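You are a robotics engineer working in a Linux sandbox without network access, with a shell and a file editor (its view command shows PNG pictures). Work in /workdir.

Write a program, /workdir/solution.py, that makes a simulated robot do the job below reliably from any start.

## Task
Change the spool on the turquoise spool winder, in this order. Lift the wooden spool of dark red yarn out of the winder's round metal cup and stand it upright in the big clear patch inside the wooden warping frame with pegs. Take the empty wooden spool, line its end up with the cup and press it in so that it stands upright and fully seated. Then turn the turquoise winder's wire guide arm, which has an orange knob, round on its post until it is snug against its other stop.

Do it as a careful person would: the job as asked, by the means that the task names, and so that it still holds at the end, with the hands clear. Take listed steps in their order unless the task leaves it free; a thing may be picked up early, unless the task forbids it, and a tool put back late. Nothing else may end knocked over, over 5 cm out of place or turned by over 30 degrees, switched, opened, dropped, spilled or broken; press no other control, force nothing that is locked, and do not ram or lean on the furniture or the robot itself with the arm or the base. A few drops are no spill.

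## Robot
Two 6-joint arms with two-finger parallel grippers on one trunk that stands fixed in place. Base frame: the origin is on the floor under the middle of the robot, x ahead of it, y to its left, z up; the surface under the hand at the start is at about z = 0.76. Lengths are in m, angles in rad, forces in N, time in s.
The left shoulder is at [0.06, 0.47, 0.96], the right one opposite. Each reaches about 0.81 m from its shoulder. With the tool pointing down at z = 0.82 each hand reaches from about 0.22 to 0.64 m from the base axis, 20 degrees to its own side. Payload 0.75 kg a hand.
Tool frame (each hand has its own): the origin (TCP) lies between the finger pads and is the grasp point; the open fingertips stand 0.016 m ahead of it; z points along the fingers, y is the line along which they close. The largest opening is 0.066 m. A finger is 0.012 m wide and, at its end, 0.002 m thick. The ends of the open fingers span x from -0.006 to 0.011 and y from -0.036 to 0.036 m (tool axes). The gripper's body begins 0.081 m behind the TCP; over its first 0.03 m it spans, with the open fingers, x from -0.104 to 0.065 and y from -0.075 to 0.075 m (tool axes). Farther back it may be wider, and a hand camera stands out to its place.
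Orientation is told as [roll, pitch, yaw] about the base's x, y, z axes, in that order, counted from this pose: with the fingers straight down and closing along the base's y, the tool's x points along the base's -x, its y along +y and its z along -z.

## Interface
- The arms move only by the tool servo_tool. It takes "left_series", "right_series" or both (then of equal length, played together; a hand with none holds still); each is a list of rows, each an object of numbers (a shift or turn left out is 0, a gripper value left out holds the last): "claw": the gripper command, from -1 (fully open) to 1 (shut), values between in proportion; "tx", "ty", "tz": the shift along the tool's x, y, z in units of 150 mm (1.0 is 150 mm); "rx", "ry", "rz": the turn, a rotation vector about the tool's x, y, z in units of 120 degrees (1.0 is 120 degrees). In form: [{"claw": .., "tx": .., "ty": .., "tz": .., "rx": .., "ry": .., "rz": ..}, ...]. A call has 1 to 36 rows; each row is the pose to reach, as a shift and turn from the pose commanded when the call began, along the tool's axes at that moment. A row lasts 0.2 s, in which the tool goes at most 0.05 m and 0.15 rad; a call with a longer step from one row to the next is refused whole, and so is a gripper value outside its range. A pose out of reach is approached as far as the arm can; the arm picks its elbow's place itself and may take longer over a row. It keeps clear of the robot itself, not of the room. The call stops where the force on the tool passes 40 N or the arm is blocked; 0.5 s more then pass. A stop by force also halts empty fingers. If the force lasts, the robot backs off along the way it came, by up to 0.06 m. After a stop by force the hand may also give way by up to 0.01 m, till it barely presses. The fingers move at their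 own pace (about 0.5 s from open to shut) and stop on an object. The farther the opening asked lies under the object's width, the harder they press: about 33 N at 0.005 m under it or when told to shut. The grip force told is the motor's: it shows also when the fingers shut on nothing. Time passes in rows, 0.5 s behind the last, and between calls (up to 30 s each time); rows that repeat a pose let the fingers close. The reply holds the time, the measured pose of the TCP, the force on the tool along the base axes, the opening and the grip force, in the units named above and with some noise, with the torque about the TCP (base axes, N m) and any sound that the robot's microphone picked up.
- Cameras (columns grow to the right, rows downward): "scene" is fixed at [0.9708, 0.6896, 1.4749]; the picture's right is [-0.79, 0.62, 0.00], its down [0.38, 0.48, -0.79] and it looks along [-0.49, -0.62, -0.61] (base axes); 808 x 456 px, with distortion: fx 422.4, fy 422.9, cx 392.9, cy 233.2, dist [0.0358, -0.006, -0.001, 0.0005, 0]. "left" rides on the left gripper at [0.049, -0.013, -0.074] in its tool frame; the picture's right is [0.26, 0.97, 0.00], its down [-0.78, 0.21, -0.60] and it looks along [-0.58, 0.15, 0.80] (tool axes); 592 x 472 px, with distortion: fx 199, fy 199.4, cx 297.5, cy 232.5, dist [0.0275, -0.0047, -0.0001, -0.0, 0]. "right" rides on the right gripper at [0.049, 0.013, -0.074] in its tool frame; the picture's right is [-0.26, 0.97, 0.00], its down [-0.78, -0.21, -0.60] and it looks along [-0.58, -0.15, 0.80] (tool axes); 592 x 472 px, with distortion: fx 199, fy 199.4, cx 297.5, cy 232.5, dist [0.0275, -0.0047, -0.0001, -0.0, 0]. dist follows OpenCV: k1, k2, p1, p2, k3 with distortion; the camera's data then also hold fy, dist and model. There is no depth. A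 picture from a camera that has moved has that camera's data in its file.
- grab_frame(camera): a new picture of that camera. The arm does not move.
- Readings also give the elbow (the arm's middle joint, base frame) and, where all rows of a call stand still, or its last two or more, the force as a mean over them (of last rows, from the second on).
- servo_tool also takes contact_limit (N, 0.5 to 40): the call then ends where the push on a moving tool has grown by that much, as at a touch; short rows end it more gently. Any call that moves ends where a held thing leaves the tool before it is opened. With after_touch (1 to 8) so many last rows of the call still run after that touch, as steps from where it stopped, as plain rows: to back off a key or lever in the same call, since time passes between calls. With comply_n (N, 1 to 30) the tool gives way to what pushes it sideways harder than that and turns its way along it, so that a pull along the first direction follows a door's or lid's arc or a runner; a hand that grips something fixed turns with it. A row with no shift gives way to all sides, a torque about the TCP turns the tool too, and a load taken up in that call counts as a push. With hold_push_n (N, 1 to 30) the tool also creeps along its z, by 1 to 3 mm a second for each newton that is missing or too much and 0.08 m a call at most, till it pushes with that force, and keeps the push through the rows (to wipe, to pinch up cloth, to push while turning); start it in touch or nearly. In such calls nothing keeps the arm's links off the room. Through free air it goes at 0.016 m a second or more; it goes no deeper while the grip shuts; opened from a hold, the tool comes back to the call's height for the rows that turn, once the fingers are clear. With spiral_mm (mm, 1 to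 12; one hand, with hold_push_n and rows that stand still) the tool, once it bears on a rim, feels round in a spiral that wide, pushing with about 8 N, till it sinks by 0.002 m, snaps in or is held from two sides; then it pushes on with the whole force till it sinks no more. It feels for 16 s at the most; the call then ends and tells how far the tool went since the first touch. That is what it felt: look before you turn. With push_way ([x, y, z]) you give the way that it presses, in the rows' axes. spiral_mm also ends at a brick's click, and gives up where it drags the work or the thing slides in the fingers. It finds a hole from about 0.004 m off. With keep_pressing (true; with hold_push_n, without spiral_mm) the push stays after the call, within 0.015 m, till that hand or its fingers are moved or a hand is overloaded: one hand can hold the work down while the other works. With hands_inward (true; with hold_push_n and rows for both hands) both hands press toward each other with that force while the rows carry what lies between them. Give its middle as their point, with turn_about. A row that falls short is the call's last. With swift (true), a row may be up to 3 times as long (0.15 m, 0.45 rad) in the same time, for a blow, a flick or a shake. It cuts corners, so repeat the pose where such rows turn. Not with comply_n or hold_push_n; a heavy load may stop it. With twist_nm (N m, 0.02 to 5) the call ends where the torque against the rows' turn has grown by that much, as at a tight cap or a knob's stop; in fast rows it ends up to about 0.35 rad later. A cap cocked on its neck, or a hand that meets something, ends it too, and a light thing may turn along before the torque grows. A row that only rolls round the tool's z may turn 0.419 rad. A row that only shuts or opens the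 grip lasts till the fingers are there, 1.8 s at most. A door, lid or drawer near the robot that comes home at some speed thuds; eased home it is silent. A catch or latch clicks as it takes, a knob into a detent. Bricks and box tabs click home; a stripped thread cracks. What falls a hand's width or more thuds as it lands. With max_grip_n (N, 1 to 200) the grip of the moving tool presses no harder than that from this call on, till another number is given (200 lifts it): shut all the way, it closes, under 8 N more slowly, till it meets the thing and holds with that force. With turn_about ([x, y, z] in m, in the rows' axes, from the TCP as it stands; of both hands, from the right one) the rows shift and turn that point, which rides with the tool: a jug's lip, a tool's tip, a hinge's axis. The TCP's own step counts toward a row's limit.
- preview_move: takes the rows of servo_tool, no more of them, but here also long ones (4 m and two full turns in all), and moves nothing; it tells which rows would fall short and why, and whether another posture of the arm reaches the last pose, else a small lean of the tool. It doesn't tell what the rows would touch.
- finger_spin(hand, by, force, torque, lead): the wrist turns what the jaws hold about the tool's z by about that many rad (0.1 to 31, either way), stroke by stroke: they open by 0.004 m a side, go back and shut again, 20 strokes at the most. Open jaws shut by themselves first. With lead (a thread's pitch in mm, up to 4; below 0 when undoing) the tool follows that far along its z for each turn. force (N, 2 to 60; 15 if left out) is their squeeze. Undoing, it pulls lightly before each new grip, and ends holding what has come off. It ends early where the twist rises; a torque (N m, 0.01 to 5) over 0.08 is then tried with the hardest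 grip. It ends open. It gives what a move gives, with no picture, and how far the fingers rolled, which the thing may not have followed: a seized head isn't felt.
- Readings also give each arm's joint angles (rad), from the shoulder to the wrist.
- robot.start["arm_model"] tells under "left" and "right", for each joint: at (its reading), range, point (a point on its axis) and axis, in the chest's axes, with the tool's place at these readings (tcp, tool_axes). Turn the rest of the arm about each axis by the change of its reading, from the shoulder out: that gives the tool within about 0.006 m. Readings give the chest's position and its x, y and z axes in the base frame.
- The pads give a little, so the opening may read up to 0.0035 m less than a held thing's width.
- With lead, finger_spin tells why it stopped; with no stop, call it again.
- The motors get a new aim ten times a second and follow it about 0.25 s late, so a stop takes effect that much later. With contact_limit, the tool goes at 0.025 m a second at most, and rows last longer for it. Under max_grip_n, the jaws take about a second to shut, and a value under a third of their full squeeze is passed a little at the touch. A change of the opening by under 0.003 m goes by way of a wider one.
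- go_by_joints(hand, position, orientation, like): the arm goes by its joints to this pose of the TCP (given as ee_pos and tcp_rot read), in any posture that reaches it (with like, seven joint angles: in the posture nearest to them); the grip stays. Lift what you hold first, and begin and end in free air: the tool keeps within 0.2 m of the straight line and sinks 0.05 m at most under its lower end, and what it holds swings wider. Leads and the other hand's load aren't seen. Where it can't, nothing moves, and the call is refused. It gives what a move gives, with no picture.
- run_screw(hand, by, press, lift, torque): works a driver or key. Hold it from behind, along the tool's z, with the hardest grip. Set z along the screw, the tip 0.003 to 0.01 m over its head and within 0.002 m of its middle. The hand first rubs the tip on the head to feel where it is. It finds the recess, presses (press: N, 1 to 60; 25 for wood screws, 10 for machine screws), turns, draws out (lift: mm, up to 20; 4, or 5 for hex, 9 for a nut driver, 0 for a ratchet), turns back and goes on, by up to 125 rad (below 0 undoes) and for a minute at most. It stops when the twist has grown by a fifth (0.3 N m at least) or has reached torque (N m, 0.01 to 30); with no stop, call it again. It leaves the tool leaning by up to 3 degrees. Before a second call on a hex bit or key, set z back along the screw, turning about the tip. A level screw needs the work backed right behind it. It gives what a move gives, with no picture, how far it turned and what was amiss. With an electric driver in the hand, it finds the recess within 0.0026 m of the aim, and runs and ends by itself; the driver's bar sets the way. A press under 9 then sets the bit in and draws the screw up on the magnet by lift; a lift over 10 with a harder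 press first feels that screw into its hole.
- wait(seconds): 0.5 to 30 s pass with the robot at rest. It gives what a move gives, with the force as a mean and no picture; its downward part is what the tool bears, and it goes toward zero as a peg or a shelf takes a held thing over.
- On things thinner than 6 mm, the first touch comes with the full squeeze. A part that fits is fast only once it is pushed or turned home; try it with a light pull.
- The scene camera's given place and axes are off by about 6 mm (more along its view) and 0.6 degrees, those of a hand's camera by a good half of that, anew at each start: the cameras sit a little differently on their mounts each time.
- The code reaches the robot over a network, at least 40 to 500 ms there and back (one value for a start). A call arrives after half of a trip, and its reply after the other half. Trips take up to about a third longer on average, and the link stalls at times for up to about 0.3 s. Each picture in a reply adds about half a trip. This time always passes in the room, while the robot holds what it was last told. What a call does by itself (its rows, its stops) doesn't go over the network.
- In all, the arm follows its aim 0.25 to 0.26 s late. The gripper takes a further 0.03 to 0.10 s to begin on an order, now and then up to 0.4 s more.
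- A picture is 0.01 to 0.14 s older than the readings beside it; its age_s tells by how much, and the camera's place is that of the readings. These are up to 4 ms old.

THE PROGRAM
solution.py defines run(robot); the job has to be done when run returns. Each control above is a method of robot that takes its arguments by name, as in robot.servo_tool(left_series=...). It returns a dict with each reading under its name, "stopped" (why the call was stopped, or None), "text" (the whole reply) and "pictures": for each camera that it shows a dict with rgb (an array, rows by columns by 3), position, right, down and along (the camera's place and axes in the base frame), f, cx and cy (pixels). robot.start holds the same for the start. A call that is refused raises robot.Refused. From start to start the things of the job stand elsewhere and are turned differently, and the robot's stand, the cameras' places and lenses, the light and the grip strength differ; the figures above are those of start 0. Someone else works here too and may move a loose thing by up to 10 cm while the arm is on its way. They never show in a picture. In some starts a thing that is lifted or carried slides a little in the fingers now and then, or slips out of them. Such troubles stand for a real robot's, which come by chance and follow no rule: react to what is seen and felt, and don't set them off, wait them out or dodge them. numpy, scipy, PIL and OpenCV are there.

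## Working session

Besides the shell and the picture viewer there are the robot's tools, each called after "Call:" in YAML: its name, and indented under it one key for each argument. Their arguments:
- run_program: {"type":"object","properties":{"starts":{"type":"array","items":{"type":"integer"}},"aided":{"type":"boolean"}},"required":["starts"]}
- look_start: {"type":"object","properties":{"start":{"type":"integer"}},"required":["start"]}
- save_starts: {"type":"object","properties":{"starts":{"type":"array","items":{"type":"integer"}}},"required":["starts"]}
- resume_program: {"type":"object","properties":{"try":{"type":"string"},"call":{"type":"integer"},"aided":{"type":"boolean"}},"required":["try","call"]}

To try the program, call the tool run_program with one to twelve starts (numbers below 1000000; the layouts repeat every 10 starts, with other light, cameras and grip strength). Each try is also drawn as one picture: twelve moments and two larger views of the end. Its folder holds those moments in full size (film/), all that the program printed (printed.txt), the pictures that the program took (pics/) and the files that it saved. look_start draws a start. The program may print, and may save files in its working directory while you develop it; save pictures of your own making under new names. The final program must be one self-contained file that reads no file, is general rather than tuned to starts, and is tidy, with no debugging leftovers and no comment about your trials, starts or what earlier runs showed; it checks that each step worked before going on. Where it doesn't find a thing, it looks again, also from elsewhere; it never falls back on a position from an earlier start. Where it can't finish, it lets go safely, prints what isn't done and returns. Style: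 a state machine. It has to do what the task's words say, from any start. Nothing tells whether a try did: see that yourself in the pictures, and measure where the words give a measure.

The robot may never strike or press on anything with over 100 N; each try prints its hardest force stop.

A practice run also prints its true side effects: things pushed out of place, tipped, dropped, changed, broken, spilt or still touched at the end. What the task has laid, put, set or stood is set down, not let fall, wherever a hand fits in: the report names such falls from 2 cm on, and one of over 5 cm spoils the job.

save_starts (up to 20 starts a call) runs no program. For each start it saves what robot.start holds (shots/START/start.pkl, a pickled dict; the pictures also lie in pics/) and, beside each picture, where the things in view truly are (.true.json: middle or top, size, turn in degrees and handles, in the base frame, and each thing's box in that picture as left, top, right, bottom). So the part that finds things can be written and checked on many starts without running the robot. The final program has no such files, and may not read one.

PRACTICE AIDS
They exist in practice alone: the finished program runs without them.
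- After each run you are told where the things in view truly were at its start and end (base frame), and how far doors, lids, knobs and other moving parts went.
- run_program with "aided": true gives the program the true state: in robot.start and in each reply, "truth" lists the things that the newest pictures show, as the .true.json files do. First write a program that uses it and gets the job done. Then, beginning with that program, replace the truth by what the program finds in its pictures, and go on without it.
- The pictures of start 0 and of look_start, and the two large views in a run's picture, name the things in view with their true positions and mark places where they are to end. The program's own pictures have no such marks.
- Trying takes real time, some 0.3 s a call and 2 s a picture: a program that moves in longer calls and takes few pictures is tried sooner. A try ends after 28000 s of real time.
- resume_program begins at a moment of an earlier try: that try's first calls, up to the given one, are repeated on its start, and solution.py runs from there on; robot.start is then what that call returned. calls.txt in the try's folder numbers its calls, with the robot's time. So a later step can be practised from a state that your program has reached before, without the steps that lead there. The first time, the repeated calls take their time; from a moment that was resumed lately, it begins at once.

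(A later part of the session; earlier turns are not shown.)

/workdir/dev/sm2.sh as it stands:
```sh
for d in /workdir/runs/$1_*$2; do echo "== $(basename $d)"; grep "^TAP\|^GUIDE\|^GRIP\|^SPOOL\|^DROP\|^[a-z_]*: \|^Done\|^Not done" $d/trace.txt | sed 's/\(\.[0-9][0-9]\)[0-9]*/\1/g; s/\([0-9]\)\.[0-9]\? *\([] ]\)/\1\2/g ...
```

Call:
run_program:
  starts: [39,40,41,42,43,44,45,46]
  aided: true

```text
start 39: the program ran to its end; ended at 508 s after 189 calls; force stops 0; side effects: spool was dropped, not set down; full spool was dropped, not set down; picture: runs/022_start39/film.png
truly, at the start (base frame, m): full spool middle [0.43, -0.03, 0.887], turned -90.0 degrees; space inside the warping board top [0.7, 0.37, 0.76], turned -90.0 degrees; empty spool middle [0.289, 0.23, 0.811], turned 59.0 degrees; spool winder chuck top [0.43, -0.03, 0.836], turned -90.0 degrees; spool winder guide arm middle [0.405, -0.135, 0.89], turned to 0.0 degrees (shut 0.0, open 75.0); spool winder run key middle [0.32, -0.07, 0.824], slid to -0.0 (shut 0.0, open 0.002); counter zero key middle [0.32, -0.005, 0.824], slid to -0.0 (shut 0.0, open 0.002); spool winder chuck middle [0.43, -0.03, 0.835], turned to -0.0 degrees (shut 0.0, open 360.0); spool winder middle [0.39, 0.0, 0.808], turned -90.0 degrees; taut yarn hank middle [0.576, 0.25, 0.813], turned -90.0 degrees; spool winder cord middle [0.429, -0.308, 0.769]
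truly, at the end (base frame, m): full spool middle [0.711, 0.371, 0.812], turned 26.0 degrees; space inside the warping board top [0.7, 0.37, 0.76], turned -90.0 degrees; empty spool middle [0.43, -0.032, 0.887], turned 117.0 degrees; spool winder chuck top [0.43, -0.03, 0.836], turned -90.0 degrees; spool winder guide arm middle [0.405, -0.135, 0.89], turned to 0.0 degrees (shut 0.0, open 75.0); spool winder cord middle [0.429, -0.308, 0.769]; spool winder plug middle [0.573, -0.37, 0.78], turned -88.0 degrees
truly, parts that move: spool winder guide arm turns from 0 (shut) to 75 (open) degrees: 0 at the start, 0 to 0 on the way, 0 at the end; spool winder run key slides from 0 (shut) to 2 (open) mm: -0 at the start, -0 to -0 on the way, -0 at the end; counter zero key slides from 0 (shut) to 2 (open) mm: -0 at the start, -0 to -0 on the way, -0 at the end; spool winder chuck turns from 0 (shut) to 360 (open) degrees: -0 at the start, -1.5 to -0 on the way, -1.2 at the end
stand_spool: induced drop
seat_spool: induced drop
seat_spool: the arm fell short
Done.

start 40: the program ran to its end; ended at 245 s after 71 calls; force stops 4, the hardest at 40 N; side effects: full spool tipped; full spool was dropped, not set down; picture: runs/022_start40/film.png
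truly, at the start (base frame, m): full spool middle [0.48, -0.08, 0.887], turned -90.0 degrees; space inside the warping board top [0.75, 0.32, 0.76], turned -90.0 degrees; empty spool middle [0.391, 0.205, 0.811], turned -180.0 degrees; spool winder chuck top [0.48, -0.08, 0.836], turned -90.0 degrees; spool winder guide arm middle [0.455, -0.185, 0.89], turned to 0.0 degrees (shut 0.0, open 75.0); spool winder run key middle [0.37, -0.12, 0.824], slid to -0.0 (shut 0.0, open 0.002); counter zero key middle [0.37, -0.055, 0.824], slid to -0.0 (shut 0.0, open 0.002); spool winder chuck middle [0.48, -0.08, 0.835], turned to -0.0 degrees (shut 0.0, open 360.0); spool winder middle [0.44, -0.05, 0.808], turned -90.0 degrees; spool winder cord middle [0.479, -0.358, 0.769]; taut yarn hank middle [0.626, 0.2, 0.813], turned -90.0 degrees
truly, at the end (base frame, m): full spool middle [0.402, 0.142, 0.789], turned -85.0 degrees; space inside the warping board top [0.75, 0.32, 0.76], turned -90.0 degrees; empty spool middle [0.391, 0.205, 0.811], turned -180.0 degrees; spool winder chuck top [0.48, -0.08, 0.836], turned -90.0 degrees; spool winder guide arm middle [0.455, -0.185, 0.89], turned to 0.0 degrees (shut 0.0, open 75.0); spool winder cord middle [0.479, -0.358, 0.769]
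truly, parts that move: spool winder guide arm turns from 0 (shut) to 75 (open) degrees: 0 at the start, 0 to 0 on the way, 0 at the end; spool winder run key slides from 0 (shut) to 2 (open) mm: -0 at the start, -0 to -0 on the way, -0 at the end; counter zero key slides from 0 (shut) to 2 (open) mm: -0 at the start, -0 to -0 on the way, -0 at the end; spool winder chuck turns from 0 (shut) to 360 (open) degrees: -0 at the start, -0 to 0.3 on the way, 0.3 at the end
stand_spool: induced drop
take_spool: stopped in row 3 (left hand): the force on the tool passed its limit at 40 N (the readings are from after the stop); the commanded pose is now the measured one
take_spool: stopped in row 6 (left hand): the force on the tool passed its limit at 40 N (the readings are from after the stop); the commanded pose is now the measured one
take_spool: stopped in row 6 (left hand): the force on the tool passed its limit at 40 N (the readings are from after the stop); the commanded pose is now the measured one
take_spool: stopped in row 6 (left hand): the force on the tool passed its limit at 40 N (the readings are from after the stop); the commanded pose is now the measured one
Not done: stand the red spool in the frame; seat the empty spool in the cup

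start 41: the program ran to its end; ended at 118 s after 41 calls; force stops 0; side effects: full spool tipped; full spool is still touched; full spool was dropped, not set down; picture: runs/022_start41/film.png
truly, at the start (base frame, m): full spool middle [0.43, -0.08, 0.887], turned -90.0 degrees; space inside the warping board top [0.7, 0.32, 0.76], turned -90.0 degrees; empty spool middle [0.319, 0.22, 0.811], turned -79.0 degrees; spool winder chuck top [0.43, -0.08, 0.836], turned -90.0 degrees; spool winder guide arm middle [0.405, -0.185, 0.89], turned to 0.0 degrees (shut 0.0, open 75.0); spool winder run key middle [0.32, -0.12, 0.824], slid to -0.0 (shut 0.0, open 0.002); counter zero key middle [0.32, -0.055, 0.824], slid to -0.0 (shut 0.0, open 0.002); spool winder chuck middle [0.43, -0.08, 0.835], turned to -0.0 degrees (shut 0.0, open 360.0); spool winder middle [0.39, -0.05, 0.808], turned -90.0 degrees; taut yarn hank middle [0.576, 0.2, 0.813], turned -90.0 degrees; spool winder cord middle [0.429, -0.358, 0.769]
truly, at the end (base frame, m): full spool middle [0.232, -0.282, 0.786], turned 55.0 degrees; space inside the warping board top [0.7, 0.32, 0.76], turned -90.0 degrees; empty spool middle [0.319, 0.22, 0.811], turned -79.0 degrees; spool winder chuck top [0.43, -0.08, 0.836], turned -90.0 degrees; spool winder guide arm middle [0.405, -0.185, 0.89], turned to 0.0 degrees (shut 0.0, open 75.0); spool winder cord middle [0.429, -0.358, 0.769]; spool winder plug middle [0.573, -0.42, 0.78], turned -88.0 degrees
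truly, parts that move: spool winder guide arm turns from 0 (shut) to 75 (open) degrees: 0 at the start, 0 to 0 on the way, 0 at the end; spool winder run key slides from 0 (shut) to 2 (open) mm: -0 at the start, -0 to -0 on the way, -0 at the end; counter zero key slides from 0 (shut) to 2 (open) mm: -0 at the start, -0 to -0 on the way, -0 at the end; spool winder chuck turns from 0 (shut) to 360 (open) degrees: -0 at the start, -0.3 to 1.4 on the way, 1.4 at the end
stand_spool: induced drop
take_spool: the hand can't get at the spool
take_spool: the hand can't get at the spool
take_spool: the hand can't get at the spool
take_spool: the hand can't get at the spool
Not done: stand the red spool in the frame; seat the empty spool in the cup

start 42: the program ran to its end; ended at 911 s after 244 calls; force stops 0; side effects: none; picture: runs/022_start42/film.png
truly, at the start (base frame, m): full spool middle [0.43, -0.08, 0.887], turned -90.0 degrees; space inside the warping board top [0.7, 0.32, 0.76], turned -90.0 degrees; empty spool middle [0.319, 0.213, 0.811], turned 25.0 degrees; spool winder chuck top [0.43, -0.08, 0.836], turned -90.0 degrees; spool winder guide arm middle [0.405, -0.185, 0.89], turned to 0.0 degrees (shut 0.0, open 75.0); spool winder run key middle [0.32, -0.12, 0.824], slid to -0.0 (shut 0.0, open 0.002); counter zero key middle [0.32, -0.055, 0.824], slid to -0.0 (shut 0.0, open 0.002); spool winder chuck middle [0.43, -0.08, 0.835], turned to -0.0 degrees (shut 0.0, open 360.0); spool winder middle [0.39, -0.05, 0.808], turned -90.0 degrees; spool winder cord middle [0.429, -0.358, 0.769]; taut yarn hank middle [0.576, 0.2, 0.813], turned -90.0 degrees
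truly, at the end (base frame, m): full spool middle [0.712, 0.321, 0.812], turned 111.0 degrees; space inside the warping board top [0.7, 0.32, 0.76], turned -90.0 degrees; empty spool middle [0.332, 0.28, 0.789], turned -127.0 degrees; spool winder chuck top [0.43, -0.08, 0.836], turned -90.0 degrees; spool winder guide arm middle [0.405, -0.185, 0.89], turned to 0.0 degrees (shut 0.0, open 75.0); spool winder cord middle [0.429, -0.358, 0.769]; spool winder plug middle [0.573, -0.42, 0.78], turned -88.0 degrees
truly, parts that move: spool winder guide arm turns from 0 (shut) to 75 (open) degrees: 0 at the start, 0 to 0 on the way, 0 at the end; spool winder run key slides from 0 (shut) to 2 (open) mm: -0 at the start, -0 to -0 on the way, -0 at the end; counter zero key slides from 0 (shut) to 2 (open) mm: -0 at the start, -0 to -0 on the way, -0 at the end; spool winder chuck turns from 0 (shut) to 360 (open) degrees: -0 at the start, -0 to 0.9 on the way, 0.9 at the end
stand_spool: induced drop
take_spool: the spool isn't where it was
seat_spool: induced drop
take_spool: the hand can't get at the spool
take_spool: the hand can't get at the spool
take_spool: the hand can't get at the spool
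take_spool: the hand can't get at the spool
Not done: seat the empty spool in the cup

start 43: the program ran to its end; ended at 602 s after 236 calls; force stops 0; side effects: none; picture: runs/022_start43/film.png
truly, at the start (base frame, m): full spool middle [0.43, -0.08, 0.887], turned -90.0 degrees; space inside the warping board top [0.7, 0.32, 0.76], turned -90.0 degrees; empty spool middle [0.385, 0.16, 0.811], turned 101.0 degrees; spool winder chuck top [0.43, -0.08, 0.836], turned -90.0 degrees; spool winder guide arm middle [0.405, -0.185, 0.89], turned to 0.0 degrees (shut 0.0, open 75.0); counter zero key middle [0.32, -0.055, 0.824], slid to -0.0 (shut 0.0, open 0.002); spool winder middle [0.39, -0.05, 0.808], turned -90.0 degrees; spool winder run key middle [0.32, -0.12, 0.824], slid to -0.0 (shut 0.0, open 0.002); spool winder chuck middle [0.43, -0.08, 0.835], turned to -0.0 degrees (shut 0.0, open 360.0); taut yarn hank middle [0.576, 0.2, 0.813], turned -90.0 degrees; ball winder core middle [0.64, -0.58, 0.807], turned -90.0 degrees; ball winder crank middle [0.56, -1.02, 0.823], turned to 0.0 degrees (shut 0.0, open 360.0)
truly, at the end (base frame, m): full spool middle [0.711, 0.321, 0.812], turned -165.0 degrees; empty spool middle [0.432, -0.08, 0.887], turned -77.0 degrees; spool winder chuck top [0.43, -0.08, 0.836], turned -90.0 degrees; spool winder guide arm middle [0.405, -0.185, 0.89], turned to 0.0 degrees (shut 0.0, open 75.0); spool winder cord middle [0.429, -0.358, 0.769]; spool winder plug middle [0.573, -0.42, 0.78], turned -88.0 degrees
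truly, parts that move: spool winder guide arm turns from 0 (shut) to 75 (open) degrees: 0 at the start, 0 to 0 on the way, 0 at the end; counter zero key slides from 0 (shut) to 2 (open) mm: -0 at the start, -0 to -0 on the way, -0 at the end; spool winder run key slides from 0 (shut) to 2 (open) mm: -0 at the start, -0 to -0 on the way, -0 at the end; spool winder chuck turns from 0 (shut) to 360 (open) degrees: -0 at the start, -2.5 to 0.3 on the way, -2.5 at the end; ball winder crank turns from 0 (shut) to 360 (open) degrees: 0 at the start, 0 to 0 on the way, 0 at the end
stand_spool: induced drop
seat_spool: induced drop
take_spool: the spool isn't where it was
Done.

start 44: the program ran to its end; ended at 380 s after 152 calls; force stops 0; side effects: none; picture: runs/022_start44/film.png
truly, at the start (base frame, m): full spool middle [0.43, -0.08, 0.887], turned -90.0 degrees; space inside the warping board top [0.7, 0.32, 0.76], turned -90.0 degrees; empty spool middle [0.39, 0.313, 0.811], turned 140.0 degrees; spool winder chuck top [0.43, -0.08, 0.836], turned -90.0 degrees; spool winder guide arm middle [0.405, -0.185, 0.89], turned to 0.0 degrees (shut 0.0, open 75.0); spool winder run key middle [0.32, -0.12, 0.824], slid to -0.0 (shut 0.0, open 0.002); counter zero key middle [0.32, -0.055, 0.824], slid to -0.0 (shut 0.0, open 0.002); spool winder chuck middle [0.43, -0.08, 0.835], turned to -0.0 degrees (shut 0.0, open 360.0); spool winder middle [0.39, -0.05, 0.808], turned -90.0 degrees; spool winder cord middle [0.429, -0.358, 0.769]; taut yarn hank middle [0.576, 0.2, 0.813], turned -90.0 degrees
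truly, at the end (base frame, m): full spool middle [0.71, 0.32, 0.812], turned -76.0 degrees; space inside the warping board top [0.7, 0.32, 0.76], turned -90.0 degrees; empty spool middle [0.431, -0.08, 0.887], turned -39.0 degrees; spool winder chuck top [0.43, -0.08, 0.836], turned -90.0 degrees; spool winder guide arm middle [0.405, -0.185, 0.89], turned to 0.0 degrees (shut 0.0, open 75.0); spool winder cord middle [0.429, -0.358, 0.769]; spool winder plug middle [0.573, -0.42, 0.78], turned -88.0 degrees
truly, parts that move: spool winder guide arm turns from 0 (shut) to 75 (open) degrees: 0 at the start, 0 to 0 on the way, 0 at the end; spool winder run key slides from 0 (shut) to 2 (open) mm: -0 at the start, -0 to -0 on the way, -0 at the end; counter zero key slides from 0 (shut) to 2 (open) mm: -0 at the start, -0 to -0 on the way, -0 at the end; spool winder chuck turns from 0 (shut) to 360 (open) degrees: -0 at the start, -0 to 3 on the way, 2.9 at the end
stand_spool: induced drop
rest_spool: stopped in row 8 (left hand): the held thing left the tool; the commanded pose is now the measured one
seat_spool: induced drop
Done.

start 45: the program ran to its end; ended at 355 s after 147 calls; force stops 0; side effects: none; picture: runs/022_start45/film.png
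truly, at the start (base frame, m): full spool middle [0.48, -0.03, 0.887], turned -90.0 degrees; space inside the warping board top [0.75, 0.37, 0.76], turned -90.0 degrees; empty spool middle [0.506, 0.367, 0.811], turned -13.0 degrees; spool winder chuck top [0.48, -0.03, 0.836], turned -90.0 degrees; spool winder guide arm middle [0.455, -0.135, 0.89], turned to 0.0 degrees (shut 0.0, open 75.0); counter zero key middle [0.37, -0.005, 0.824], slid to -0.0 (shut 0.0, open 0.002); spool winder run key middle [0.37, -0.07, 0.824], slid to -0.0 (shut 0.0, open 0.002); spool winder middle [0.44, 0.0, 0.808], turned -90.0 degrees; spool winder chuck middle [0.48, -0.03, 0.835], turned to -0.0 degrees (shut 0.0, open 360.0); ball winder crank middle [0.61, -0.97, 0.823], turned to 0.0 degrees (shut 0.0, open 360.0)
truly, at the end (base frame, m): full spool middle [0.76, 0.369, 0.812], turned 103.0 degrees; space inside the warping board top [0.75, 0.37, 0.76], turned -90.0 degrees; empty spool middle [0.479, -0.032, 0.887], turned 132.0 degrees; spool winder chuck top [0.48, -0.03, 0.836], turned -90.0 degrees; spool winder guide arm middle [0.455, -0.135, 0.89], turned to 0.0 degrees (shut 0.0, open 75.0); spool winder cord middle [0.479, -0.308, 0.769]
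truly, parts that move: spool winder guide arm turns from 0 (shut) to 75 (open) degrees: 0 at the start, 0 to 0 on the way, 0 at the end; counter zero key slides from 0 (shut) to 2 (open) mm: -0 at the start, -0 to -0 on the way, -0 at the end; spool winder run key slides from 0 (shut) to 2 (open) mm: -0 at the start, -0 to -0 on the way, -0 at the end; spool winder chuck turns from 0 (shut) to 360 (open) degrees: -0 at the start, -0.4 to 2.3 on the way, 2.3 at the end; ball winder crank turns from 0 (shut) to 360 (open) degrees: 0 at the start, 0 to 0 on the way, 0 at the end
stand_spool: induced drop
seat_spool: induced drop
Done.

start 46: the program ran to its end; ended at 321 s after 119 calls; force stops 0; side effects: none; picture: runs/022_start46/film.png
truly, at the start (base frame, m): full spool middle [0.48, -0.08, 0.887], turned -90.0 degrees; space inside the warping board top [0.75, 0.32, 0.76], turned -90.0 degrees; empty spool middle [0.428, 0.179, 0.811], turned -137.0 degrees; spool winder chuck top [0.48, -0.08, 0.836], turned -90.0 degrees; spool winder guide arm middle [0.455, -0.185, 0.89], turned to 0.0 degrees (shut 0.0, open 75.0); spool winder run key middle [0.37, -0.12, 0.824], slid to -0.0 (shut 0.0, open 0.002); counter zero key middle [0.37, -0.055, 0.824], slid to -0.0 (shut 0.0, open 0.002); spool winder chuck middle [0.48, -0.08, 0.835], turned to -0.0 degrees (shut 0.0, open 360.0); spool winder middle [0.44, -0.05, 0.808], turned -90.0 degrees; spool winder cord middle [0.479, -0.358, 0.769]; taut yarn hank middle [0.626, 0.2, 0.813], turned -90.0 degrees
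truly, at the end (base frame, m): full spool middle [0.757, 0.321, 0.812], turned -59.0 degrees; space inside the warping board top [0.75, 0.32, 0.76], turned -90.0 degrees; empty spool middle [0.481, -0.079, 0.887], turned -25.0 degrees; spool winder chuck top [0.48, -0.08, 0.836], turned -90.0 degrees; spool winder guide arm middle [0.455, -0.185, 0.89], turned to 0.0 degrees (shut 0.0, open 75.0); spool winder cord middle [0.479, -0.358, 0.769]
truly, parts that move: spool winder guide arm turns from 0 (shut) to 75 (open) degrees: 0 at the start, 0 to 0 on the way, 0 at the end; spool winder run key slides from 0 (shut) to 2 (open) mm: -0 at the start, -0 to -0 on the way, -0 at the end; counter zero key slides from 0 (shut) to 2 (open) mm: -0 at the start, -0 to -0 on the way, -0 at the end; spool winder chuck turns from 0 (shut) to 360 (open) degrees: -0 at the start, -0.8 to 1 on the way, 1 at the end
stand_spool: induced drop
seat_spool: induced drop
Done.
```

```bash
cd /workdir/dev && sh sm2.sh 022 | sed 's/^SPOOL[^;]*;GRIP[^;]*;//; s/[a-z_]*: induced drop;//g'
```

```text
== 022_start39
DROP 19 of 21;SPOOL [473 283 787] lean 90 to -83 m0.88;GRIP head t-6 r49 slant 86 gap 11;TAP [472 428 757] gap 27;SPOOL [468 431 809] lean 1 to -42 m0.88;GRIP head t49 r-5 slant 50 gap 62;TAP [717 376 757] gap 6;SPOOL [295 233 810] lean 1 to -62 m0.99;GRIP head t49 r-5 slant 51 gap 19;DROP 6 of 18;SPOOL [238 150 781] lean 96 to -143 m0.83;GRIP head t-6 r76 slant 94 gap 1;TAP [328 385 786] gap 22;SPOOL [381 382 787] lean 90 to -15 m1.00;GRIP head t-11 r-5 slant 80 gap 11;TAP [459 251 758] gap 32;SPOOL [456 255 809] lean 1 to -50 m0.99;GRIP head t49 r-5 slant 50 gap 66;seat_spool: the arm fell short;TAP [394 435 757] gap 62;SPOOL [391 437 809] lean 1 to -42 m0.98;GRIP head t49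 r-4 slant 51 gap 63;TAP [440 -29 836] gap 60;Done.;
== 022_start40
DROP 13 of 22;SPOOL [399 135 789] lean 86 to 7 m0.72;GRIP head t-7 r138 slant -80 gap 2;take_spool: stopped in row 3 (left hand): the force on the t;SPOOL [400 136 790] lean 90 to -176 m0.73;GRIP foot t-2 r141 slant 92 gap -0;take_spool: stopped in row 6 (left hand): the force on the t;SPOOL [400 136 789] lean 90 to -176 m0.73;GRIP foot t-2 r141 slant 92 gap -1;take_spool: stopped in row 6 (left hand): the force on the t;SPOOL [400 136 789] lean 90 to -176 m0.74;GRIP foot t-2 r142 slant 92 gap -0;take_spool: stopped in row 6 (left hand): the force on the t;Not done: stand the red spool in the frame; seat the empty s;
== 022_start41
DROP 2 of 22;SPOOL [246 -277 781] lean 87 to -36 m0.94;take_spool: the hand can't get at the spool;SPOOL [248 -273 785] lean 82 to -33 m0.90;take_spool: the hand can't get at the spool;SPOOL [248 -273 785] lean 82 to -33 m0.89;take_spool: the hand can't get at the spool;SPOOL [248 -273 785] lean 82 to -33 m0.90;take_spool: the hand can't get at the spool;Not done: stand the red spool in the frame; seat the empty s;
== 022_start42
DROP 14 of 22;SPOOL [370 224 790] lean 93 to -11 m0.69;GRIP head t-26 r-28 slant 71 gap 7;TAP [411 317 789] gap 10;SPOOL [369 344 787] lean 90 to 153 m0.90;GRIP head t14 r-172 slant 75 gap 10;take_spool: the spool isn't where it was;SPOOL [302 324 787] lean 90 to -162 m0.80;GRIP head t14 r120 slant 82 gap 8;TAP [456 347 760] gap 29;SPOOL [450 348 810] lean 0 to -30 m0.86;GRIP head t49 r-2 slant 50 gap 41;TAP [715 329 761] gap 1;SPOOL [303 229 810] lean 0 to -72 m1.00;GRIP head t49 r-2 slant 50 gap 21;DROP 4 of 19;SPOOL [521 254 789] lean 90 to -80 m0.89;GRIP foot t29 r-120 slant -105 gap 4;TAP [393 280 787] gap 16;SPOOL [353 309 785] lean 86 to -37 m0.86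;GRIP head t-36 r7 slant 51 gap 16;TAP [375 253 787] gap 22;SPOOL [744 465 785] lean 94 to -68 m0.67;take_spool: the hand can't get at the spool;SPOOL [893 408 841] lean 90 to 92 m0.71;take_spool: the hand can't get at the spool;SPOOL [750 467 783] lean 95 to -67 m0.71;take_spool: the hand can't get at the spool;SPOOL [896 408 842] lean 90 to 92 m0.74;take_spool: the hand can't get at the spool;Not done: seat the empty spool in the cup;
== 022_start43
DROP 12 of 21;SPOOL [367 259 785] lean 86 to -41 m0.87;GRIP head t13 r9 slant 96 gap 10;TAP [426 355 788] gap 12;SPOOL [374 362 786] lean 90 to 161 m0.85;GRIP head t18 r-172 slant 75 gap 8;TAP [428 395 759] gap 39;SPOOL [423 398 808] lean 0 to -57 m0.87;GRIP head t53 r3 slant 50 gap 75;TAP [702 317 759] gap 1;SPOOL [298 207 786] lean 90 to 160 m1.00;GRIP head t13 r150 slant 82 gap 11;TAP [459 252 759] gap 28;SPOOL [457 256 809] lean 0 to -39 m0.99;GRIP head t53 r3 slant 50 gap 54;DROP 15 of 19;SPOOL [624 319 842] lean 42 to 1 m0.76;GRIP head t18 r-9 slant 56 gap 15;take_spool: the spool isn't where it was;SPOOL [505 -26 834] lean 110 to -68 m0.94;GRIP foot t23 r-152 slant -129 gap 5;TAP [377 256 789] gap 16;SPOOL [334 285 786] lean 90 to 149 m0.99;GRIP head t13 r172 slant 80 gap 12;TAP [436 212 759] gap 34;SPOOL [434 217 809] lean 0 to -38 m0.99;GRIP head t53 r3 slant 50 gap 75;TAP [422 -85 836] gap 61;Done.;
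== 022_start44
DROP 12 of 22;SPOOL [366 257 786] lean 90 to -176 m0.81;GRIP head t19 r136 slant 76 gap 5;rest_spool: stopped in row 8 (left hand): the held thing lef;SPOOL [345 219 788] lean 90 to 179 m0.93;GRIP head t14 r134 slant 80 gap 4;TAP [395 435 765] gap 31;SPOOL [388 436 811] lean 0 to -146 m0.82;GRIP head t49 r-0 slant 50 gap 36;TAP [710 309 765] gap 8;SPOOL [388 308 810] lean 0 to -54 m1.00;GRIP head t49 r0 slant 50 gap 47;DROP 4 of 21;SPOOL [332 374 788] lean 90 to 127 m0.99;GRIP head t9 r-139 slant 82 gap 13;TAP [402 235 763] gap 50;SPOOL [398 237 811] lean 0 to -83 m1.00;GRIP head t49 r0 slant 50 gap 56;TAP [427 -88 838] gap 61;Done.;
== 022_start45
DROP 16 of 20;SPOOL [404 311 787] lean 86 to -5 m0.89;GRIP head t7 r-21 slant 91 gap 9;TAP [379 254 787] gap 11;SPOOL [332 276 787] lean 90 to 148 m0.84;GRIP head t12 r172 slant 80 gap 14;TAP [404 234 761] gap 30;SPOOL [397 236 810] lean 0 to -12 m0.90;GRIP head t52 r-2 slant 50 gap 48;TAP [755 372 763] gap 5;SPOOL [498 369 811] lean 0 to 44 m0.96;GRIP head t52 r-2 slant 50 gap 73;DROP 8 of 22;SPOOL [432 327 788] lean 91 to 159 m1.00;GRIP head t42 r-172 slant 50 gap 15;TAP [478 -30 835] gap 58;Done.;
== 022_start46
DROP 21 of 22;SPOOL [559 345 818] lean 37 to 1 m0.80;GRIP head t10 r-11 slant 47 gap 5;TAP [758 313 761] gap -0;SPOOL [424 175 811] lean 0 to -75 m1.00;GRIP head t50 r-1 slant 50 gap 45;DROP 11 of 16;SPOOL [371 63 850] lean 90 to 166 m0.95;GRIP head t30 r133 slant 68 gap 4;TAP [442 308 759] gap 61;SPOOL [437 311 811] lean 0 to -59 m1.00;GRIP head t50 r-1 slant 50 gap 78;TAP [478 -86 836] gap 58;Done.;
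```

```bash
cd /workdir/dev; ls; wc -l vis.py find.py arm.py room.py job.py; cat build.py
```

```text
arm.py
arm_old.py
arm_v2.py
arm_v3.py
base0.py
build.py
cal.py
common.py
dbg.py
dr.py
drop.py
ex.py
f1.py
find.py
find_v3.py
g1.py
g2.py
g3.py
g4.py
g5.py
g6.py
g7.py
h1.py
h2.py
h3.py
h4.py
h5.py
job.py
job_old.py
job_v2.py
job_v3.py
k1.py
k10.py
k11.py
k12.py
k2.py
k3.py
k4.py
k5.py
k6.py
k7.py
k8.py
k9.py
kin.py
mont.py
res.py
room.py
room_v3.py
show.py
sm.sh
sm2.sh
sol_v3_clean.py
t1.py
t2.py
t3.py
t4.py
t5.py
t6.py
t7.py
t8.py
vis.py
vis_v3.py
  348 vis.py
  132 find.py
  259 arm.py
   54 room.py
  471 job.py
 1264 total
import sys
def body(f): s=open('/workdir/dev/'+f).read(); return s.split('# ---\n',1)[-1].strip('\n')
fs=['vis.py','find.py','arm.py','room.py','job.py']+sys.argv[1:]
open('/workdir/solution.py','w').write('\n\n\n'.join(map(body,fs))+'\n')
import symtable,builtins,re
src=open('/workdir/solution.py').read(); top=symtable.symtable(src,'s','exec')
known={s.get_name() for s in top.get_symbols() if s.is_assigned() or s.is_imported() or s.is_namespace()}|set(dir(builtins))
def walk(t):
    for s in t.get_symbols():
        if s.is_global() and s.is_referenced() and s.get_name() not in known: print('UNDEFINED',t.get_name(),s.get_name())
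    for c in t.get_children(): walk(c)
walk(top)
defs=set(re.findall(r'def (\w+)',src)); attrs=set(re.findall(r'\.(\w+)(?=[\w., ]*? = )',src))|set(re.findall(r'\.(\w+),',src))
for a in set(re.findall(r'\b(?:self|arm|job|self\.left|self\.right)\.(\w+)',src)):
    if a not in defs|attrs: print('ATTR?',a)
for n in (known-set(dir(builtins)))|defs:
    if len(re.findall(r'\b%s\b'%n,src))<2 and n!='run' and not n.startswith('_'): print('UNUSED',n)
```

```bash
cd /workdir/dev; cat job.py
```

```text
from room import *
# ---
STAND, SEAT, SWING = STEPS = ("stand the red spool in the frame", "seat the empty spool in the cup",
                              "swing the guide arm to its other stop")
CARRYING, HIGH = TABLE + 0.225, TABLE + 0.275
MOST_VISITS, MOST_REPEATS = 24, 3
SEATING_FORCE = 15.0
SURE_OF_ENDS = 0.2
OFF_KNOB = claw_for(0.04)

# A grip is a height on the spool, the hand's tilt and roll, and how far out towards the fingertips the spool sits.
# Its slant is the tilt that the hand has when the spool is upright.
Grip = namedtuple("Grip", "height tilt roll out")
PINCH = -0.007
HANDY_SLANT, FLATTEST_OVER_PEGS, MOST_LEAN = np.radians([50, 54, 13])


def slant_of(axis):
    return np.arctan2(-axis[0], -axis[2])


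def grip_cost(grip, axis):
    """How awkward a grip is that has the spool's axis so in the tool; infinite if it can't be put down."""
    if abs(axis[1]) < 0.2:
        if grip.height == HEAD_MIDDLE and -42 < np.degrees(slant_of(axis)) < 90:
            return abs(slant_of(axis) - HANDY_SLANT)
        askew = np.degrees(np.arcsin(axis[2]))
        if {HEAD_MIDDLE: -42 < askew < 8, SPOOL_H / 2: abs(askew) < 22, FOOT_MIDDLE: -8 < askew < 42}[grip.height]:
            return np.pi + 0.3 * abs(axis[2])
    return np.inf


def undersides(hold):
    """The ways to put a held spool down, best first: the direction that is up then and the point that bears."""
    side = unit(np.cross(hold.axis, [0, 1, 0]))
    side *= -np.sign(side[2])
    return (hold.axis, hold.origin), (side, hold.at(SPOOL_H / 2) - SPOOL_R * side), (-hold.axis, hold.at(SPOOL_H))


class Job:
    """The state machine. Each state does one step, checks it and returns the next state."""

    def __init__(self, robot):
        self.robot, self.left, self.right = robot, Arm(robot, "left"), Arm(robot, "right")
        self.todo, self.carried_out, self.reviewed = set(STEPS), set(), False
        self.scene = self.winder = self.frame = self.patch = None
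        self.guide, self.swing = None, 0.0  # the winder as the right arm finds it, and its guide arm's angle
        self.last_seen = {}
        self.step, self.hold = STAND, None
        self.ends_known = SURE_OF_ENDS  # how clearly the last looks have told the spool's head from its foot

    @property
    def parts(self):
        """The model of the spool that the present step is about."""
        return FULL if self.step == STAND else EMPTY

    @property
    def spool(self):
        return self.last_seen[self.parts]

    @spool.setter
    def spool(self, pose):
        self.last_seen[self.parts] = pose

    @property
    def other(self):
        return self.last_seen[EMPTY if self.step == STAND else FULL]

    # Looking around

    def park(self, arm):
        goal = stance([0.29, 1.1 * arm.shoulder[1], 1.1])
        if np.linalg.norm(arm.stance - goal) > 0.05:
            arm.travel(goal, HIGH)

    def overview(self):
        return View(self.robot.grab_frame(camera="scene")["pictures"]["scene"])

    def views(self):
        """Pictures of the table from one place after another."""
        yield self.overview()
        self.park(self.left)
        yield self.overview()
        for reach, tilt in ((0.33, 0.0), (0.50, 0.3), (0.22, -0.3)):
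            for yaw in (-0.1, -0.6, -1.1):
                self.left.travel(stance(self.left.shoulder + reach * heading(yaw) + 0.12 * UP, tilt), HIGH)
                yield self.left.look()

    def search(self, what, find):
        for view in self.views():
            if found := find(view):
                return view, found
        raise Trouble(f"{what} is nowhere to be seen")

    def study_winder(self, arm, spool):
        """Calibrates an arm on the winder, seen from several stances; gives the winder's pose."""
        parts, guess, sightings = winder_with(spool), self.winder, []
        out = arm.outward(guess.origin)
        for back, height, tilt, roll in ((0.12, 0.18, 25, 0), (0.13, 0.15, 45, 20), (0.15, 0.17, 10, -20),
                                         (0.11, 0.15, 40, -25), (0.09, 0.16, 30, 25), (0.17, 0.15, 35, 0)):
            goal = stance(self.winder.at(height) - back * out, np.radians(tilt), np.radians(roll))
            arm.travel(arm.reachable(goal), 0.0 if sightings else HIGH, claw=OPEN)
            view = arm.look()
            skews = lattice((0.08, 0.08), 0.08) if not sightings else lattice((0.0, 0.0), 1.0)
            leads = [seek(view, parts, Pose(guess.origin, turn(twist * out + roll * view.tool.axis) @ guess.axes),
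                          (0.02, 0.02, 0.01) if sightings else (0.055, 0.055, 0.02), 0.005) for twist, roll in skews]
            fits = [refine(view, parts, refine(view, parts, pose, first=0.009)) for _, pose in leads]
            match, fit = best_of((fit.match, fit) for fit in fits if fit.seen > 0.4)
            if match > GOOD_MATCH:
                sightings.append((view, fit))
                guess = fit
            if len(sightings) == 3:
                winder, miss = arm.calibrate(sightings, TABLE + CUP_FLOOR)
                if miss < 0.005:
                    return winder
                break
        raise Trouble(f"the {arm.side} camera doesn't show the winder clearly")

    def inspect(self, guess):
        """Takes a close look at where the spool may be; gives its pose, or None if it isn't around there."""
        arm, middle = self.left, np.maximum(guess.at(SPOOL_H / 2), [-np.inf, -np.inf, TABLE + SPOOL_H / 2])
        goal = arm.reachable(arm.bringing(middle + 0.15 * UP - 0.09 * arm.outward(middle), np.radians(30), 0.0))
        arm.travel(goal, HIGH if np.linalg.norm((goal - arm.stance)[:2]) > 0.13 else goal[2], claw=OPEN)
        view = arm.look()
        near = [locate(view, self.parts, guess, 0.025)]
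        fit = surest(view, self.parts, near) or self.spot(view) or surest(view, self.parts, near, GOOD_MATCH)
        return fit and self.right_way_round(view, fit)

    def spot(self, view):
        """The spool wherever a view shows it, unless that is the other spool's place."""
        fit = find_standing(view, self.parts) or find_fallen(view, self.parts)
        return fit if fit and np.linalg.norm(fit.at(SPOOL_H / 2) - self.other.at(SPOOL_H / 2)) > 0.045 else None

    def right_way_round(self, view, fit):
        """The fit or its flipped twin, whichever this look and the ones before it bear out."""
        fit, twin = (refine(view, self.parts, pose, first=0.003) for pose in (fit, flipped(fit)))
        lead = self.ends_known + fit.match - twin.match
        self.ends_known = min(abs(lead), SURE_OF_ENDS)
        return fit if lead >= 0 else twin

    def room(self):
        """What is in the way of the present step's spool."""
        return Room(self.winder, self.frame, self.patch, self.other)

    def in_place(self):
        """Whether the spool stands where it belongs."""
        place, off = (self.patch, [0.03, 0.03, 0.01]) if self.step == STAND else (self.winder.origin, 0.006)
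        return angle(self.spool.axis, UP) < np.radians(5) and np.all(np.abs(self.spool.origin - place) < off)

    # Handling a spool

    def at_grip(self, grip, away=0.0):
        """The stance of the left hand at a grip, or so far back on the way to it."""
        arm, axis = self.left, self.spool.axis
        pinch = [0.0, 0.0, abs(axis[2]) * PINCH + grip.out]
        goal = arm.straddling(self.spool.at(grip.height), axis, grip.tilt, grip.roll, pinch)
        _, across, along = arm.pose_in(goal).axes.T
        return goal + stance(away * unit(UP - across[2] * across - along))

    def choose_grip(self):
        """The handiest grip on the spool for which the hand has reach and room."""
        arm, room, options = self.left, self.room(), []
        heights = HEAD_MIDDLE, SPOOL_H / 2, FOOT_MIDDLE
        tilts = np.radians(np.arange(-40, 71, 5)) - arm.offsets[1:4].sum()
        for grip in starmap(Grip, product(heights, tilts, (0.0, -2.1, 2.1), (0.0, 0.008))):
            goal = self.at_grip(grip)
            cost = grip_cost(grip, self.spool.axis @ arm.pose_in(goal).axes) + 0.05 * abs(goal[4]) + 100 * grip.out
            if cost < min(options, default=[np.inf])[0] and arm.reaches(goal):
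                way = np.linspace(goal, self.at_grip(grip, 0.055), 4)
                clearance = min(room.clearance(arm.pose_in(step)) for step in way)
                if clearance > -0.004:
                    options.append((cost + np.interp(clearance, (-0.004, 0.004, 0.012), (10.0, 0.16, 0.0)), grip))
        if not options:
            raise Trouble("the hand can't get at the spool")
        return min(options)[1]

    def gripping(self):
        return self.hold is not None and 0.012 < self.left.width < 0.062

    def see_hold(self):
        """Sees how the spool lies in the fingers, where it may have slid and swivelled; tells whether it shows."""
        if not self.gripping():
            raise Trouble("the spool isn't in the fingers")
        view, fits = self.left.look(fingers_hide=False), []
        for swivel in np.radians([0, -15, 15, -30, 30, -45, 45, -60, 60, -75, -90]):
            guess = view.tool.carrying(Pose(np.zeros(3), turn([0, swivel, 0]))).carrying(self.hold)
            if fit := locate(view, self.parts, guess, 0.018):
                fits.append(refine(view, self.parts, fit, first=0.003))
                if fit.match > SURE_MATCH:
                    break
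        if fits:
            self.hold = view.tool.inverse().carrying(self.right_way_round(view, max(fits, key=lambda fit: fit.match)))
        self.spool = view.tool.carrying(self.hold)
        return bool(fits)

    def check_hold(self):
        if not self.see_hold():
            raise Trouble("the spool doesn't show in the fingers")

    def foot_at(self, point, flattest=np.pi):
        """The stance that has the held spool upright with its foot at a point."""
        goal = self.left.putting(point, self.hold.axis, self.hold.origin, flattest)
        if not self.left.reaches(goal) or angle(self.left.pose_in(goal).axes @ self.hold.axis, UP) > MOST_LEAN:
            raise Trouble("the spool sits badly in the fingers")
        return goal

    def resting_stance(self):
        """The stance that puts the held spool down on the freest bit of table beside the winder."""
        arm, room, options = self.left, self.room(), []
        spots = [np.r_[arm.shoulder[:2], TABLE] + reach * heading(yaw)
                 for reach in (0.33, 0.37, 0.41, 0.45) for yaw in np.arange(-0.1, -0.85, -0.1)]
        for rank, (up, inner) in enumerate(undersides(self.hold)):
            for goal in filter(arm.reaches, (arm.putting(spot, up, inner, np.pi / 2) for spot in spots)):
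                tool = arm.pose_in(goal)
                clearance = room.clearance(tool)
                if clearance > -0.012 and angle(tool.axes @ up, UP) < MOST_LEAN:
                    gap = min(room.gap(spool_points(tool.carrying(self.hold))), 2 * room.gap(tool.place(HAND)))
                    options.append(((gap > 0.01, clearance > 0.0, -rank, gap), goal))
        if not options:
            raise Trouble("there is no room to put the spool down")
        return best_of(options)[1]

    def lower(self, goal):
        """Goes down from a stance in short steps till something bears the spool."""
        for drop in np.arange(0.005, goal[2] - TABLE + 0.005, 0.005):
            step = goal - stance(drop * UP)
            self.left.go(step, free=False)
            if self.left.stance[2] - step[2] > 0.0055 or not self.gripping():
                return
        raise Trouble("nothing bears the spool")

    def let_go(self):
        """Opens the left hand and takes it straight up."""
        self.spool, self.hold = self.left.pose.carrying(self.hold), None
        self.left.rest()
        self.left.rest(4, claw=OPEN)
        self.left.rise()

    # States

    def survey(self):
        """Finds the things of the job, and calibrates the left arm on the winder."""
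        self.park(self.right)
        _, self.winder = self.search("the winder", find_winder)
        _, empty = self.search("the empty spool", lambda view: find_standing(view, EMPTY))
        self.scene, frame = self.search("the warping frame", find_frame)
        near = self.study_winder(self.left, FULL)
        skew = (near.origin - self.winder.origin) * [1, 1, 0]
        self.winder, self.frame, self.last_seen = near, frame.shifted(skew), {FULL: near, EMPTY: empty.shifted(skew)}
        return self.find_patch

    def find_patch(self):
        """Looks into the frame for the corner that is clear of yarn cones."""
        arm, views = self.left, [self.scene]
        nearest = min(frame_corners(self.frame), key=lambda corner: np.linalg.norm(corner - arm.shoulder))
        out = arm.outward(nearest)
        for back, side, tilt in ((0.19, -0.03, 0.4), (0.23, 0.05, 0.3), (0.24, -0.10, 0.6)):
            arm.travel(arm.reachable(stance(nearest + 0.3 * UP - back * out + side * np.cross(UP, out), tilt)), HIGH)
            view = arm.look()
            views.append(view)
            if fit := locate_frame(view, self.frame):
                corners = frame_corners(fit)
                crowded = [clutter(views, corner) for corner in corners]
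                if min(crowded) < 0.5 * max(crowded):
                    self.frame, self.patch = fit, np.r_[corners[np.argmin(crowded)][:2], TABLE]
                    return self.next_step
        raise Trouble("no clear patch shows in the frame")

    def next_step(self):
        """Takes up the first step that isn't done."""
        if not self.todo:
            return self.finish if self.reviewed else self.review
        self.step = min(self.todo, key=STEPS.index)
        return self.reach_guide if self.step == SWING else self.check_spool

    def check_spool(self):
        """Sees where the spool is: its step is done if it was put in its place and stands there."""
        fit = self.inspect(self.spool)
        if not fit:
            _, fit = self.search("the spool", lambda view: (guess := self.spot(view)) and self.inspect(guess))
        self.spool = fit
        if self.step in self.carried_out and self.in_place():
            self.todo.discard(self.step)
            return self.next_step
        self.carried_out.discard(self.step)
        return self.take_spool

    def take_spool(self):
        """Grips the spool, looking again on the way to it, and lifts it."""
        arm, grip = self.left, self.choose_grip()

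        def look_again(span):
            fit = locate(arm.look(), self.parts, self.spool, span)
            if not fit:
                raise Trouble("the spool isn't where it was")
            self.spool = fit

        arm.travel(arm.reachable(self.at_grip(grip, 0.055)), arm.stance[2])
        look_again(0.015)
        arm.settle(self.at_grip(grip), 0.003)
        look_again(0.008)
        if np.linalg.norm((self.at_grip(grip) - arm.stance)[:3]) > 0.002:
            arm.settle(self.at_grip(grip))
        self.hold = arm.pose.inverse().carrying(self.spool)
        arm.rest(4, claw=SHUT)
        self.check_hold()
        arm.go(arm.stance + stance(0.034 * UP), pace=0.006)
        self.check_hold()
        if abs(slant_of(self.hold.axis) - HANDY_SLANT) > np.radians(8):
            return self.rest_spool
        return self.stand_spool if self.step == STAND else self.seat_spool

    def rest_spool(self):
        """Puts the spool down on free table, so that it can be gripped anew."""
        arm = self.left
        self.see_hold()
        arm.travel(arm.reachable(self.resting_stance() + stance(0.06 * UP)), HIGH, pace=0.025)
        self.see_hold()
        over = self.resting_stance() + stance(0.012 * UP)
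        if np.linalg.norm((over - arm.stance)[:2]) > 0.05:
            return self.rest_spool
        arm.travel(over, arm.stance[2], pace=0.015)
        self.lower(over)
        self.let_go()
        return self.check_spool

    def leave_spool(self):
        """Puts the spool down on whatever is under it."""
        self.lower(self.left.stance)
        self.let_go()
        return self.check_spool

    def stand_spool(self):
        """Carries the red spool over the pegs and sets it down in the clear patch."""
        arm, out = self.left, self.left.outward(self.patch)

        def over(height, back=0.0):
            return self.foot_at(self.patch + height * UP - back * out, FLATTEST_OVER_PEGS)

        arm.travel(over(0.13, 0.25), CARRYING, pace=0.025)
        self.check_hold()
        arm.go(over(0.175, 0.2), over(0.175, 0.08), pace=0.025)
        self.check_hold()
        arm.go(over(0.07), over(0.035), pace=0.015)
        self.check_hold()
        arm.settle(over(0.015), 0.003)
        self.lower(over(0.015))
        self.check_hold()
        if self.spool.origin[2] > TABLE + 0.012:
            raise Trouble("the spool doesn't get down to the table")
        self.let_go()
        self.carried_out.add(STAND)
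        return self.check_spool

    def seat_spool(self):
        """Lowers the empty spool into the cup, trying the likeliest spots in turn, and presses it home."""
        arm = self.left
        arm.travel(self.foot_at(self.winder.at(0.045)), CARRYING, pace=0.025)
        spots = self.winder.origin + lattice((0.008, 0.008, 0.0), 0.0005)
        chance = np.exp(-np.linalg.norm(spots - self.winder.origin, axis=1) / 0.0015)
        for _ in range(15):
            self.check_hold()
            over = self.foot_at(spots[np.argmax(chance)] + (CUP.high + 0.007) * UP)
            arm.settle(over, 0.0012)
            self.lower(over)
            self.check_hold()
            if self.winder.local(self.spool.origin)[2] < CUP.high / 2:
                arm.press(-SEATING_FORCE * UP)
                self.let_go()
                self.carried_out.add(SEAT)
                return self.check_spool
            tried = arm.pose_in(over).place(self.hold.origin)
            chance *= 1 - 0.95 * np.exp(-(np.linalg.norm((spots - tried)[:, :2], axis=1) / 0.002) ** 4)
            arm.go(arm.stance + stance(0.008 * UP))
        raise Trouble("the spool doesn't go into the cup")

    def reach_guide(self):
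        """Makes way for the right arm and calibrates it on the winder."""
        self.park(self.left)
        self.guide = self.study_winder(self.right, EMPTY)
        return self.check_guide

    def at_knob(self, swing, height=0.0):
        """The stance of the right hand on or over the knob, turned along with the guide arm."""
        point = self.guide.place(POST + KNOB_ARM * heading(swing) + (0.094 + height) * UP)
        roll = bearing_of(point - self.right.shoulder) - bearing_of(self.guide.axes[:, 0]) - GUIDE_SWING / 2
        return self.right.bringing(point, 0.0, (roll + np.pi / 2) % np.pi - np.pi / 2 + GUIDE_SWING / 2 - swing)

    def check_guide(self):
        """Sees how far the guide arm is swung: the step is done if it was taken to its stop and is there."""
        arm = self.right
        arm.travel(self.at_knob(0.0, 0.06) - stance(0.03 * self.guide.axes[:, 0]), TABLE + 0.23, claw=OPEN)
        view = arm.look()
        self.guide = locate(view, WINDER + EMPTY, self.guide, 0.012, UNTURNED) or self.guide
        score, self.swing = guide_swing(view, self.guide, EMPTY)
        if score < 0.2:
            raise Trouble("the knob doesn't show")
        if SWING not in self.carried_out:
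            return self.swing_guide
        if self.swing < GUIDE_SWING - np.radians(4):
            self.carried_out.discard(SWING)
            raise Trouble("the guide arm is short of its stop")
        self.todo.discard(SWING)
        return self.next_step

    def swing_guide(self):
        """Takes the knob lightly and leads it round the post till the stop is heard or felt."""
        arm, step = self.right, np.radians(2.5)
        arm.go(self.at_knob(self.swing, 0.035), claw=claw_for(0.045))
        arm.settle(self.at_knob(self.swing), 0.002)
        arm.rest(8, claw=SHUT, max_grip_n=12)
        if abs(arm.width - 2 * KNOB.radius) > 0.005:
            raise Trouble("the knob isn't in the fingers")
        near_stop = max(self.swing, GUIDE_SWING - 3 * step)
        arm.go(*map(self.at_knob, np.linspace(self.swing, near_stop, 14)[1:]), free=False)
        for swing in GUIDE_SWING + step * np.arange(-2, 6):
            heard = "click" in str(arm.reply.get("heard"))
            arm.go(self.at_knob(swing), free=False)
            if heard or np.linalg.norm((arm.stance - self.at_knob(swing))[:2]) > 0.005:
                break
        arm.rest(4, claw=OFF_KNOB)
        arm.rise()
        self.carried_out.add(SWING)
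        return self.check_guide

    def review(self):
        """With the hands clear, sees whether both spools are still where they were put."""
        self.finish()
        view, self.reviewed = self.overview(), True
        for step, parts in ((STAND, FULL), (SEAT, EMPTY)):
            if not locate(view, parts, self.last_seen[parts], 0.04, UNTURNED):
                self.todo.add(step)
        return self.next_step

    def regroup(self):
        """After trouble: frees the hands and goes on from what is known."""
        if self.gripping():
            return self.rest_spool
        self.hold, self.ends_known = None, 0.0
        for arm, claw in ((self.left, OPEN), (self.right, OFF_KNOB)):
            if arm.stance[2] < TABLE + 0.22:
                arm.rest(4, claw=claw)
                arm.rise()
        return self.survey if self.patch is None else self.next_step

    def give_up(self):
        """Puts down what is held and takes the hands clear, as far as that still works."""
        for state in (self.rest_spool, self.leave_spool, self.regroup, self.finish):
            try:
                if self.gripping() or state in (self.regroup, self.finish):
                    state()
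            except (Trouble, self.robot.Refused) as trouble:
                print(f"{state.__name__}: {trouble}")

    def finish(self):
        self.park(self.right)
        self.park(self.left)


def run(robot):
    job, visits, troubles = Job(robot), Counter(), Counter()
    state = job.survey
    while state:
        visits[state] += 1
        try:
            state = state() if visits[state] <= MOST_VISITS else job.give_up
        except (Trouble, robot.Refused) as trouble:
            print(f"{state.__name__}: {trouble}")
            troubles[job.step, state] += 1
            state = job.regroup if troubles[job.step, state] <= MOST_REPEATS else job.give_up
    print("Not done: " + "; ".join(sorted(job.todo, key=STEPS.index)) if job.todo else "Done.")
```

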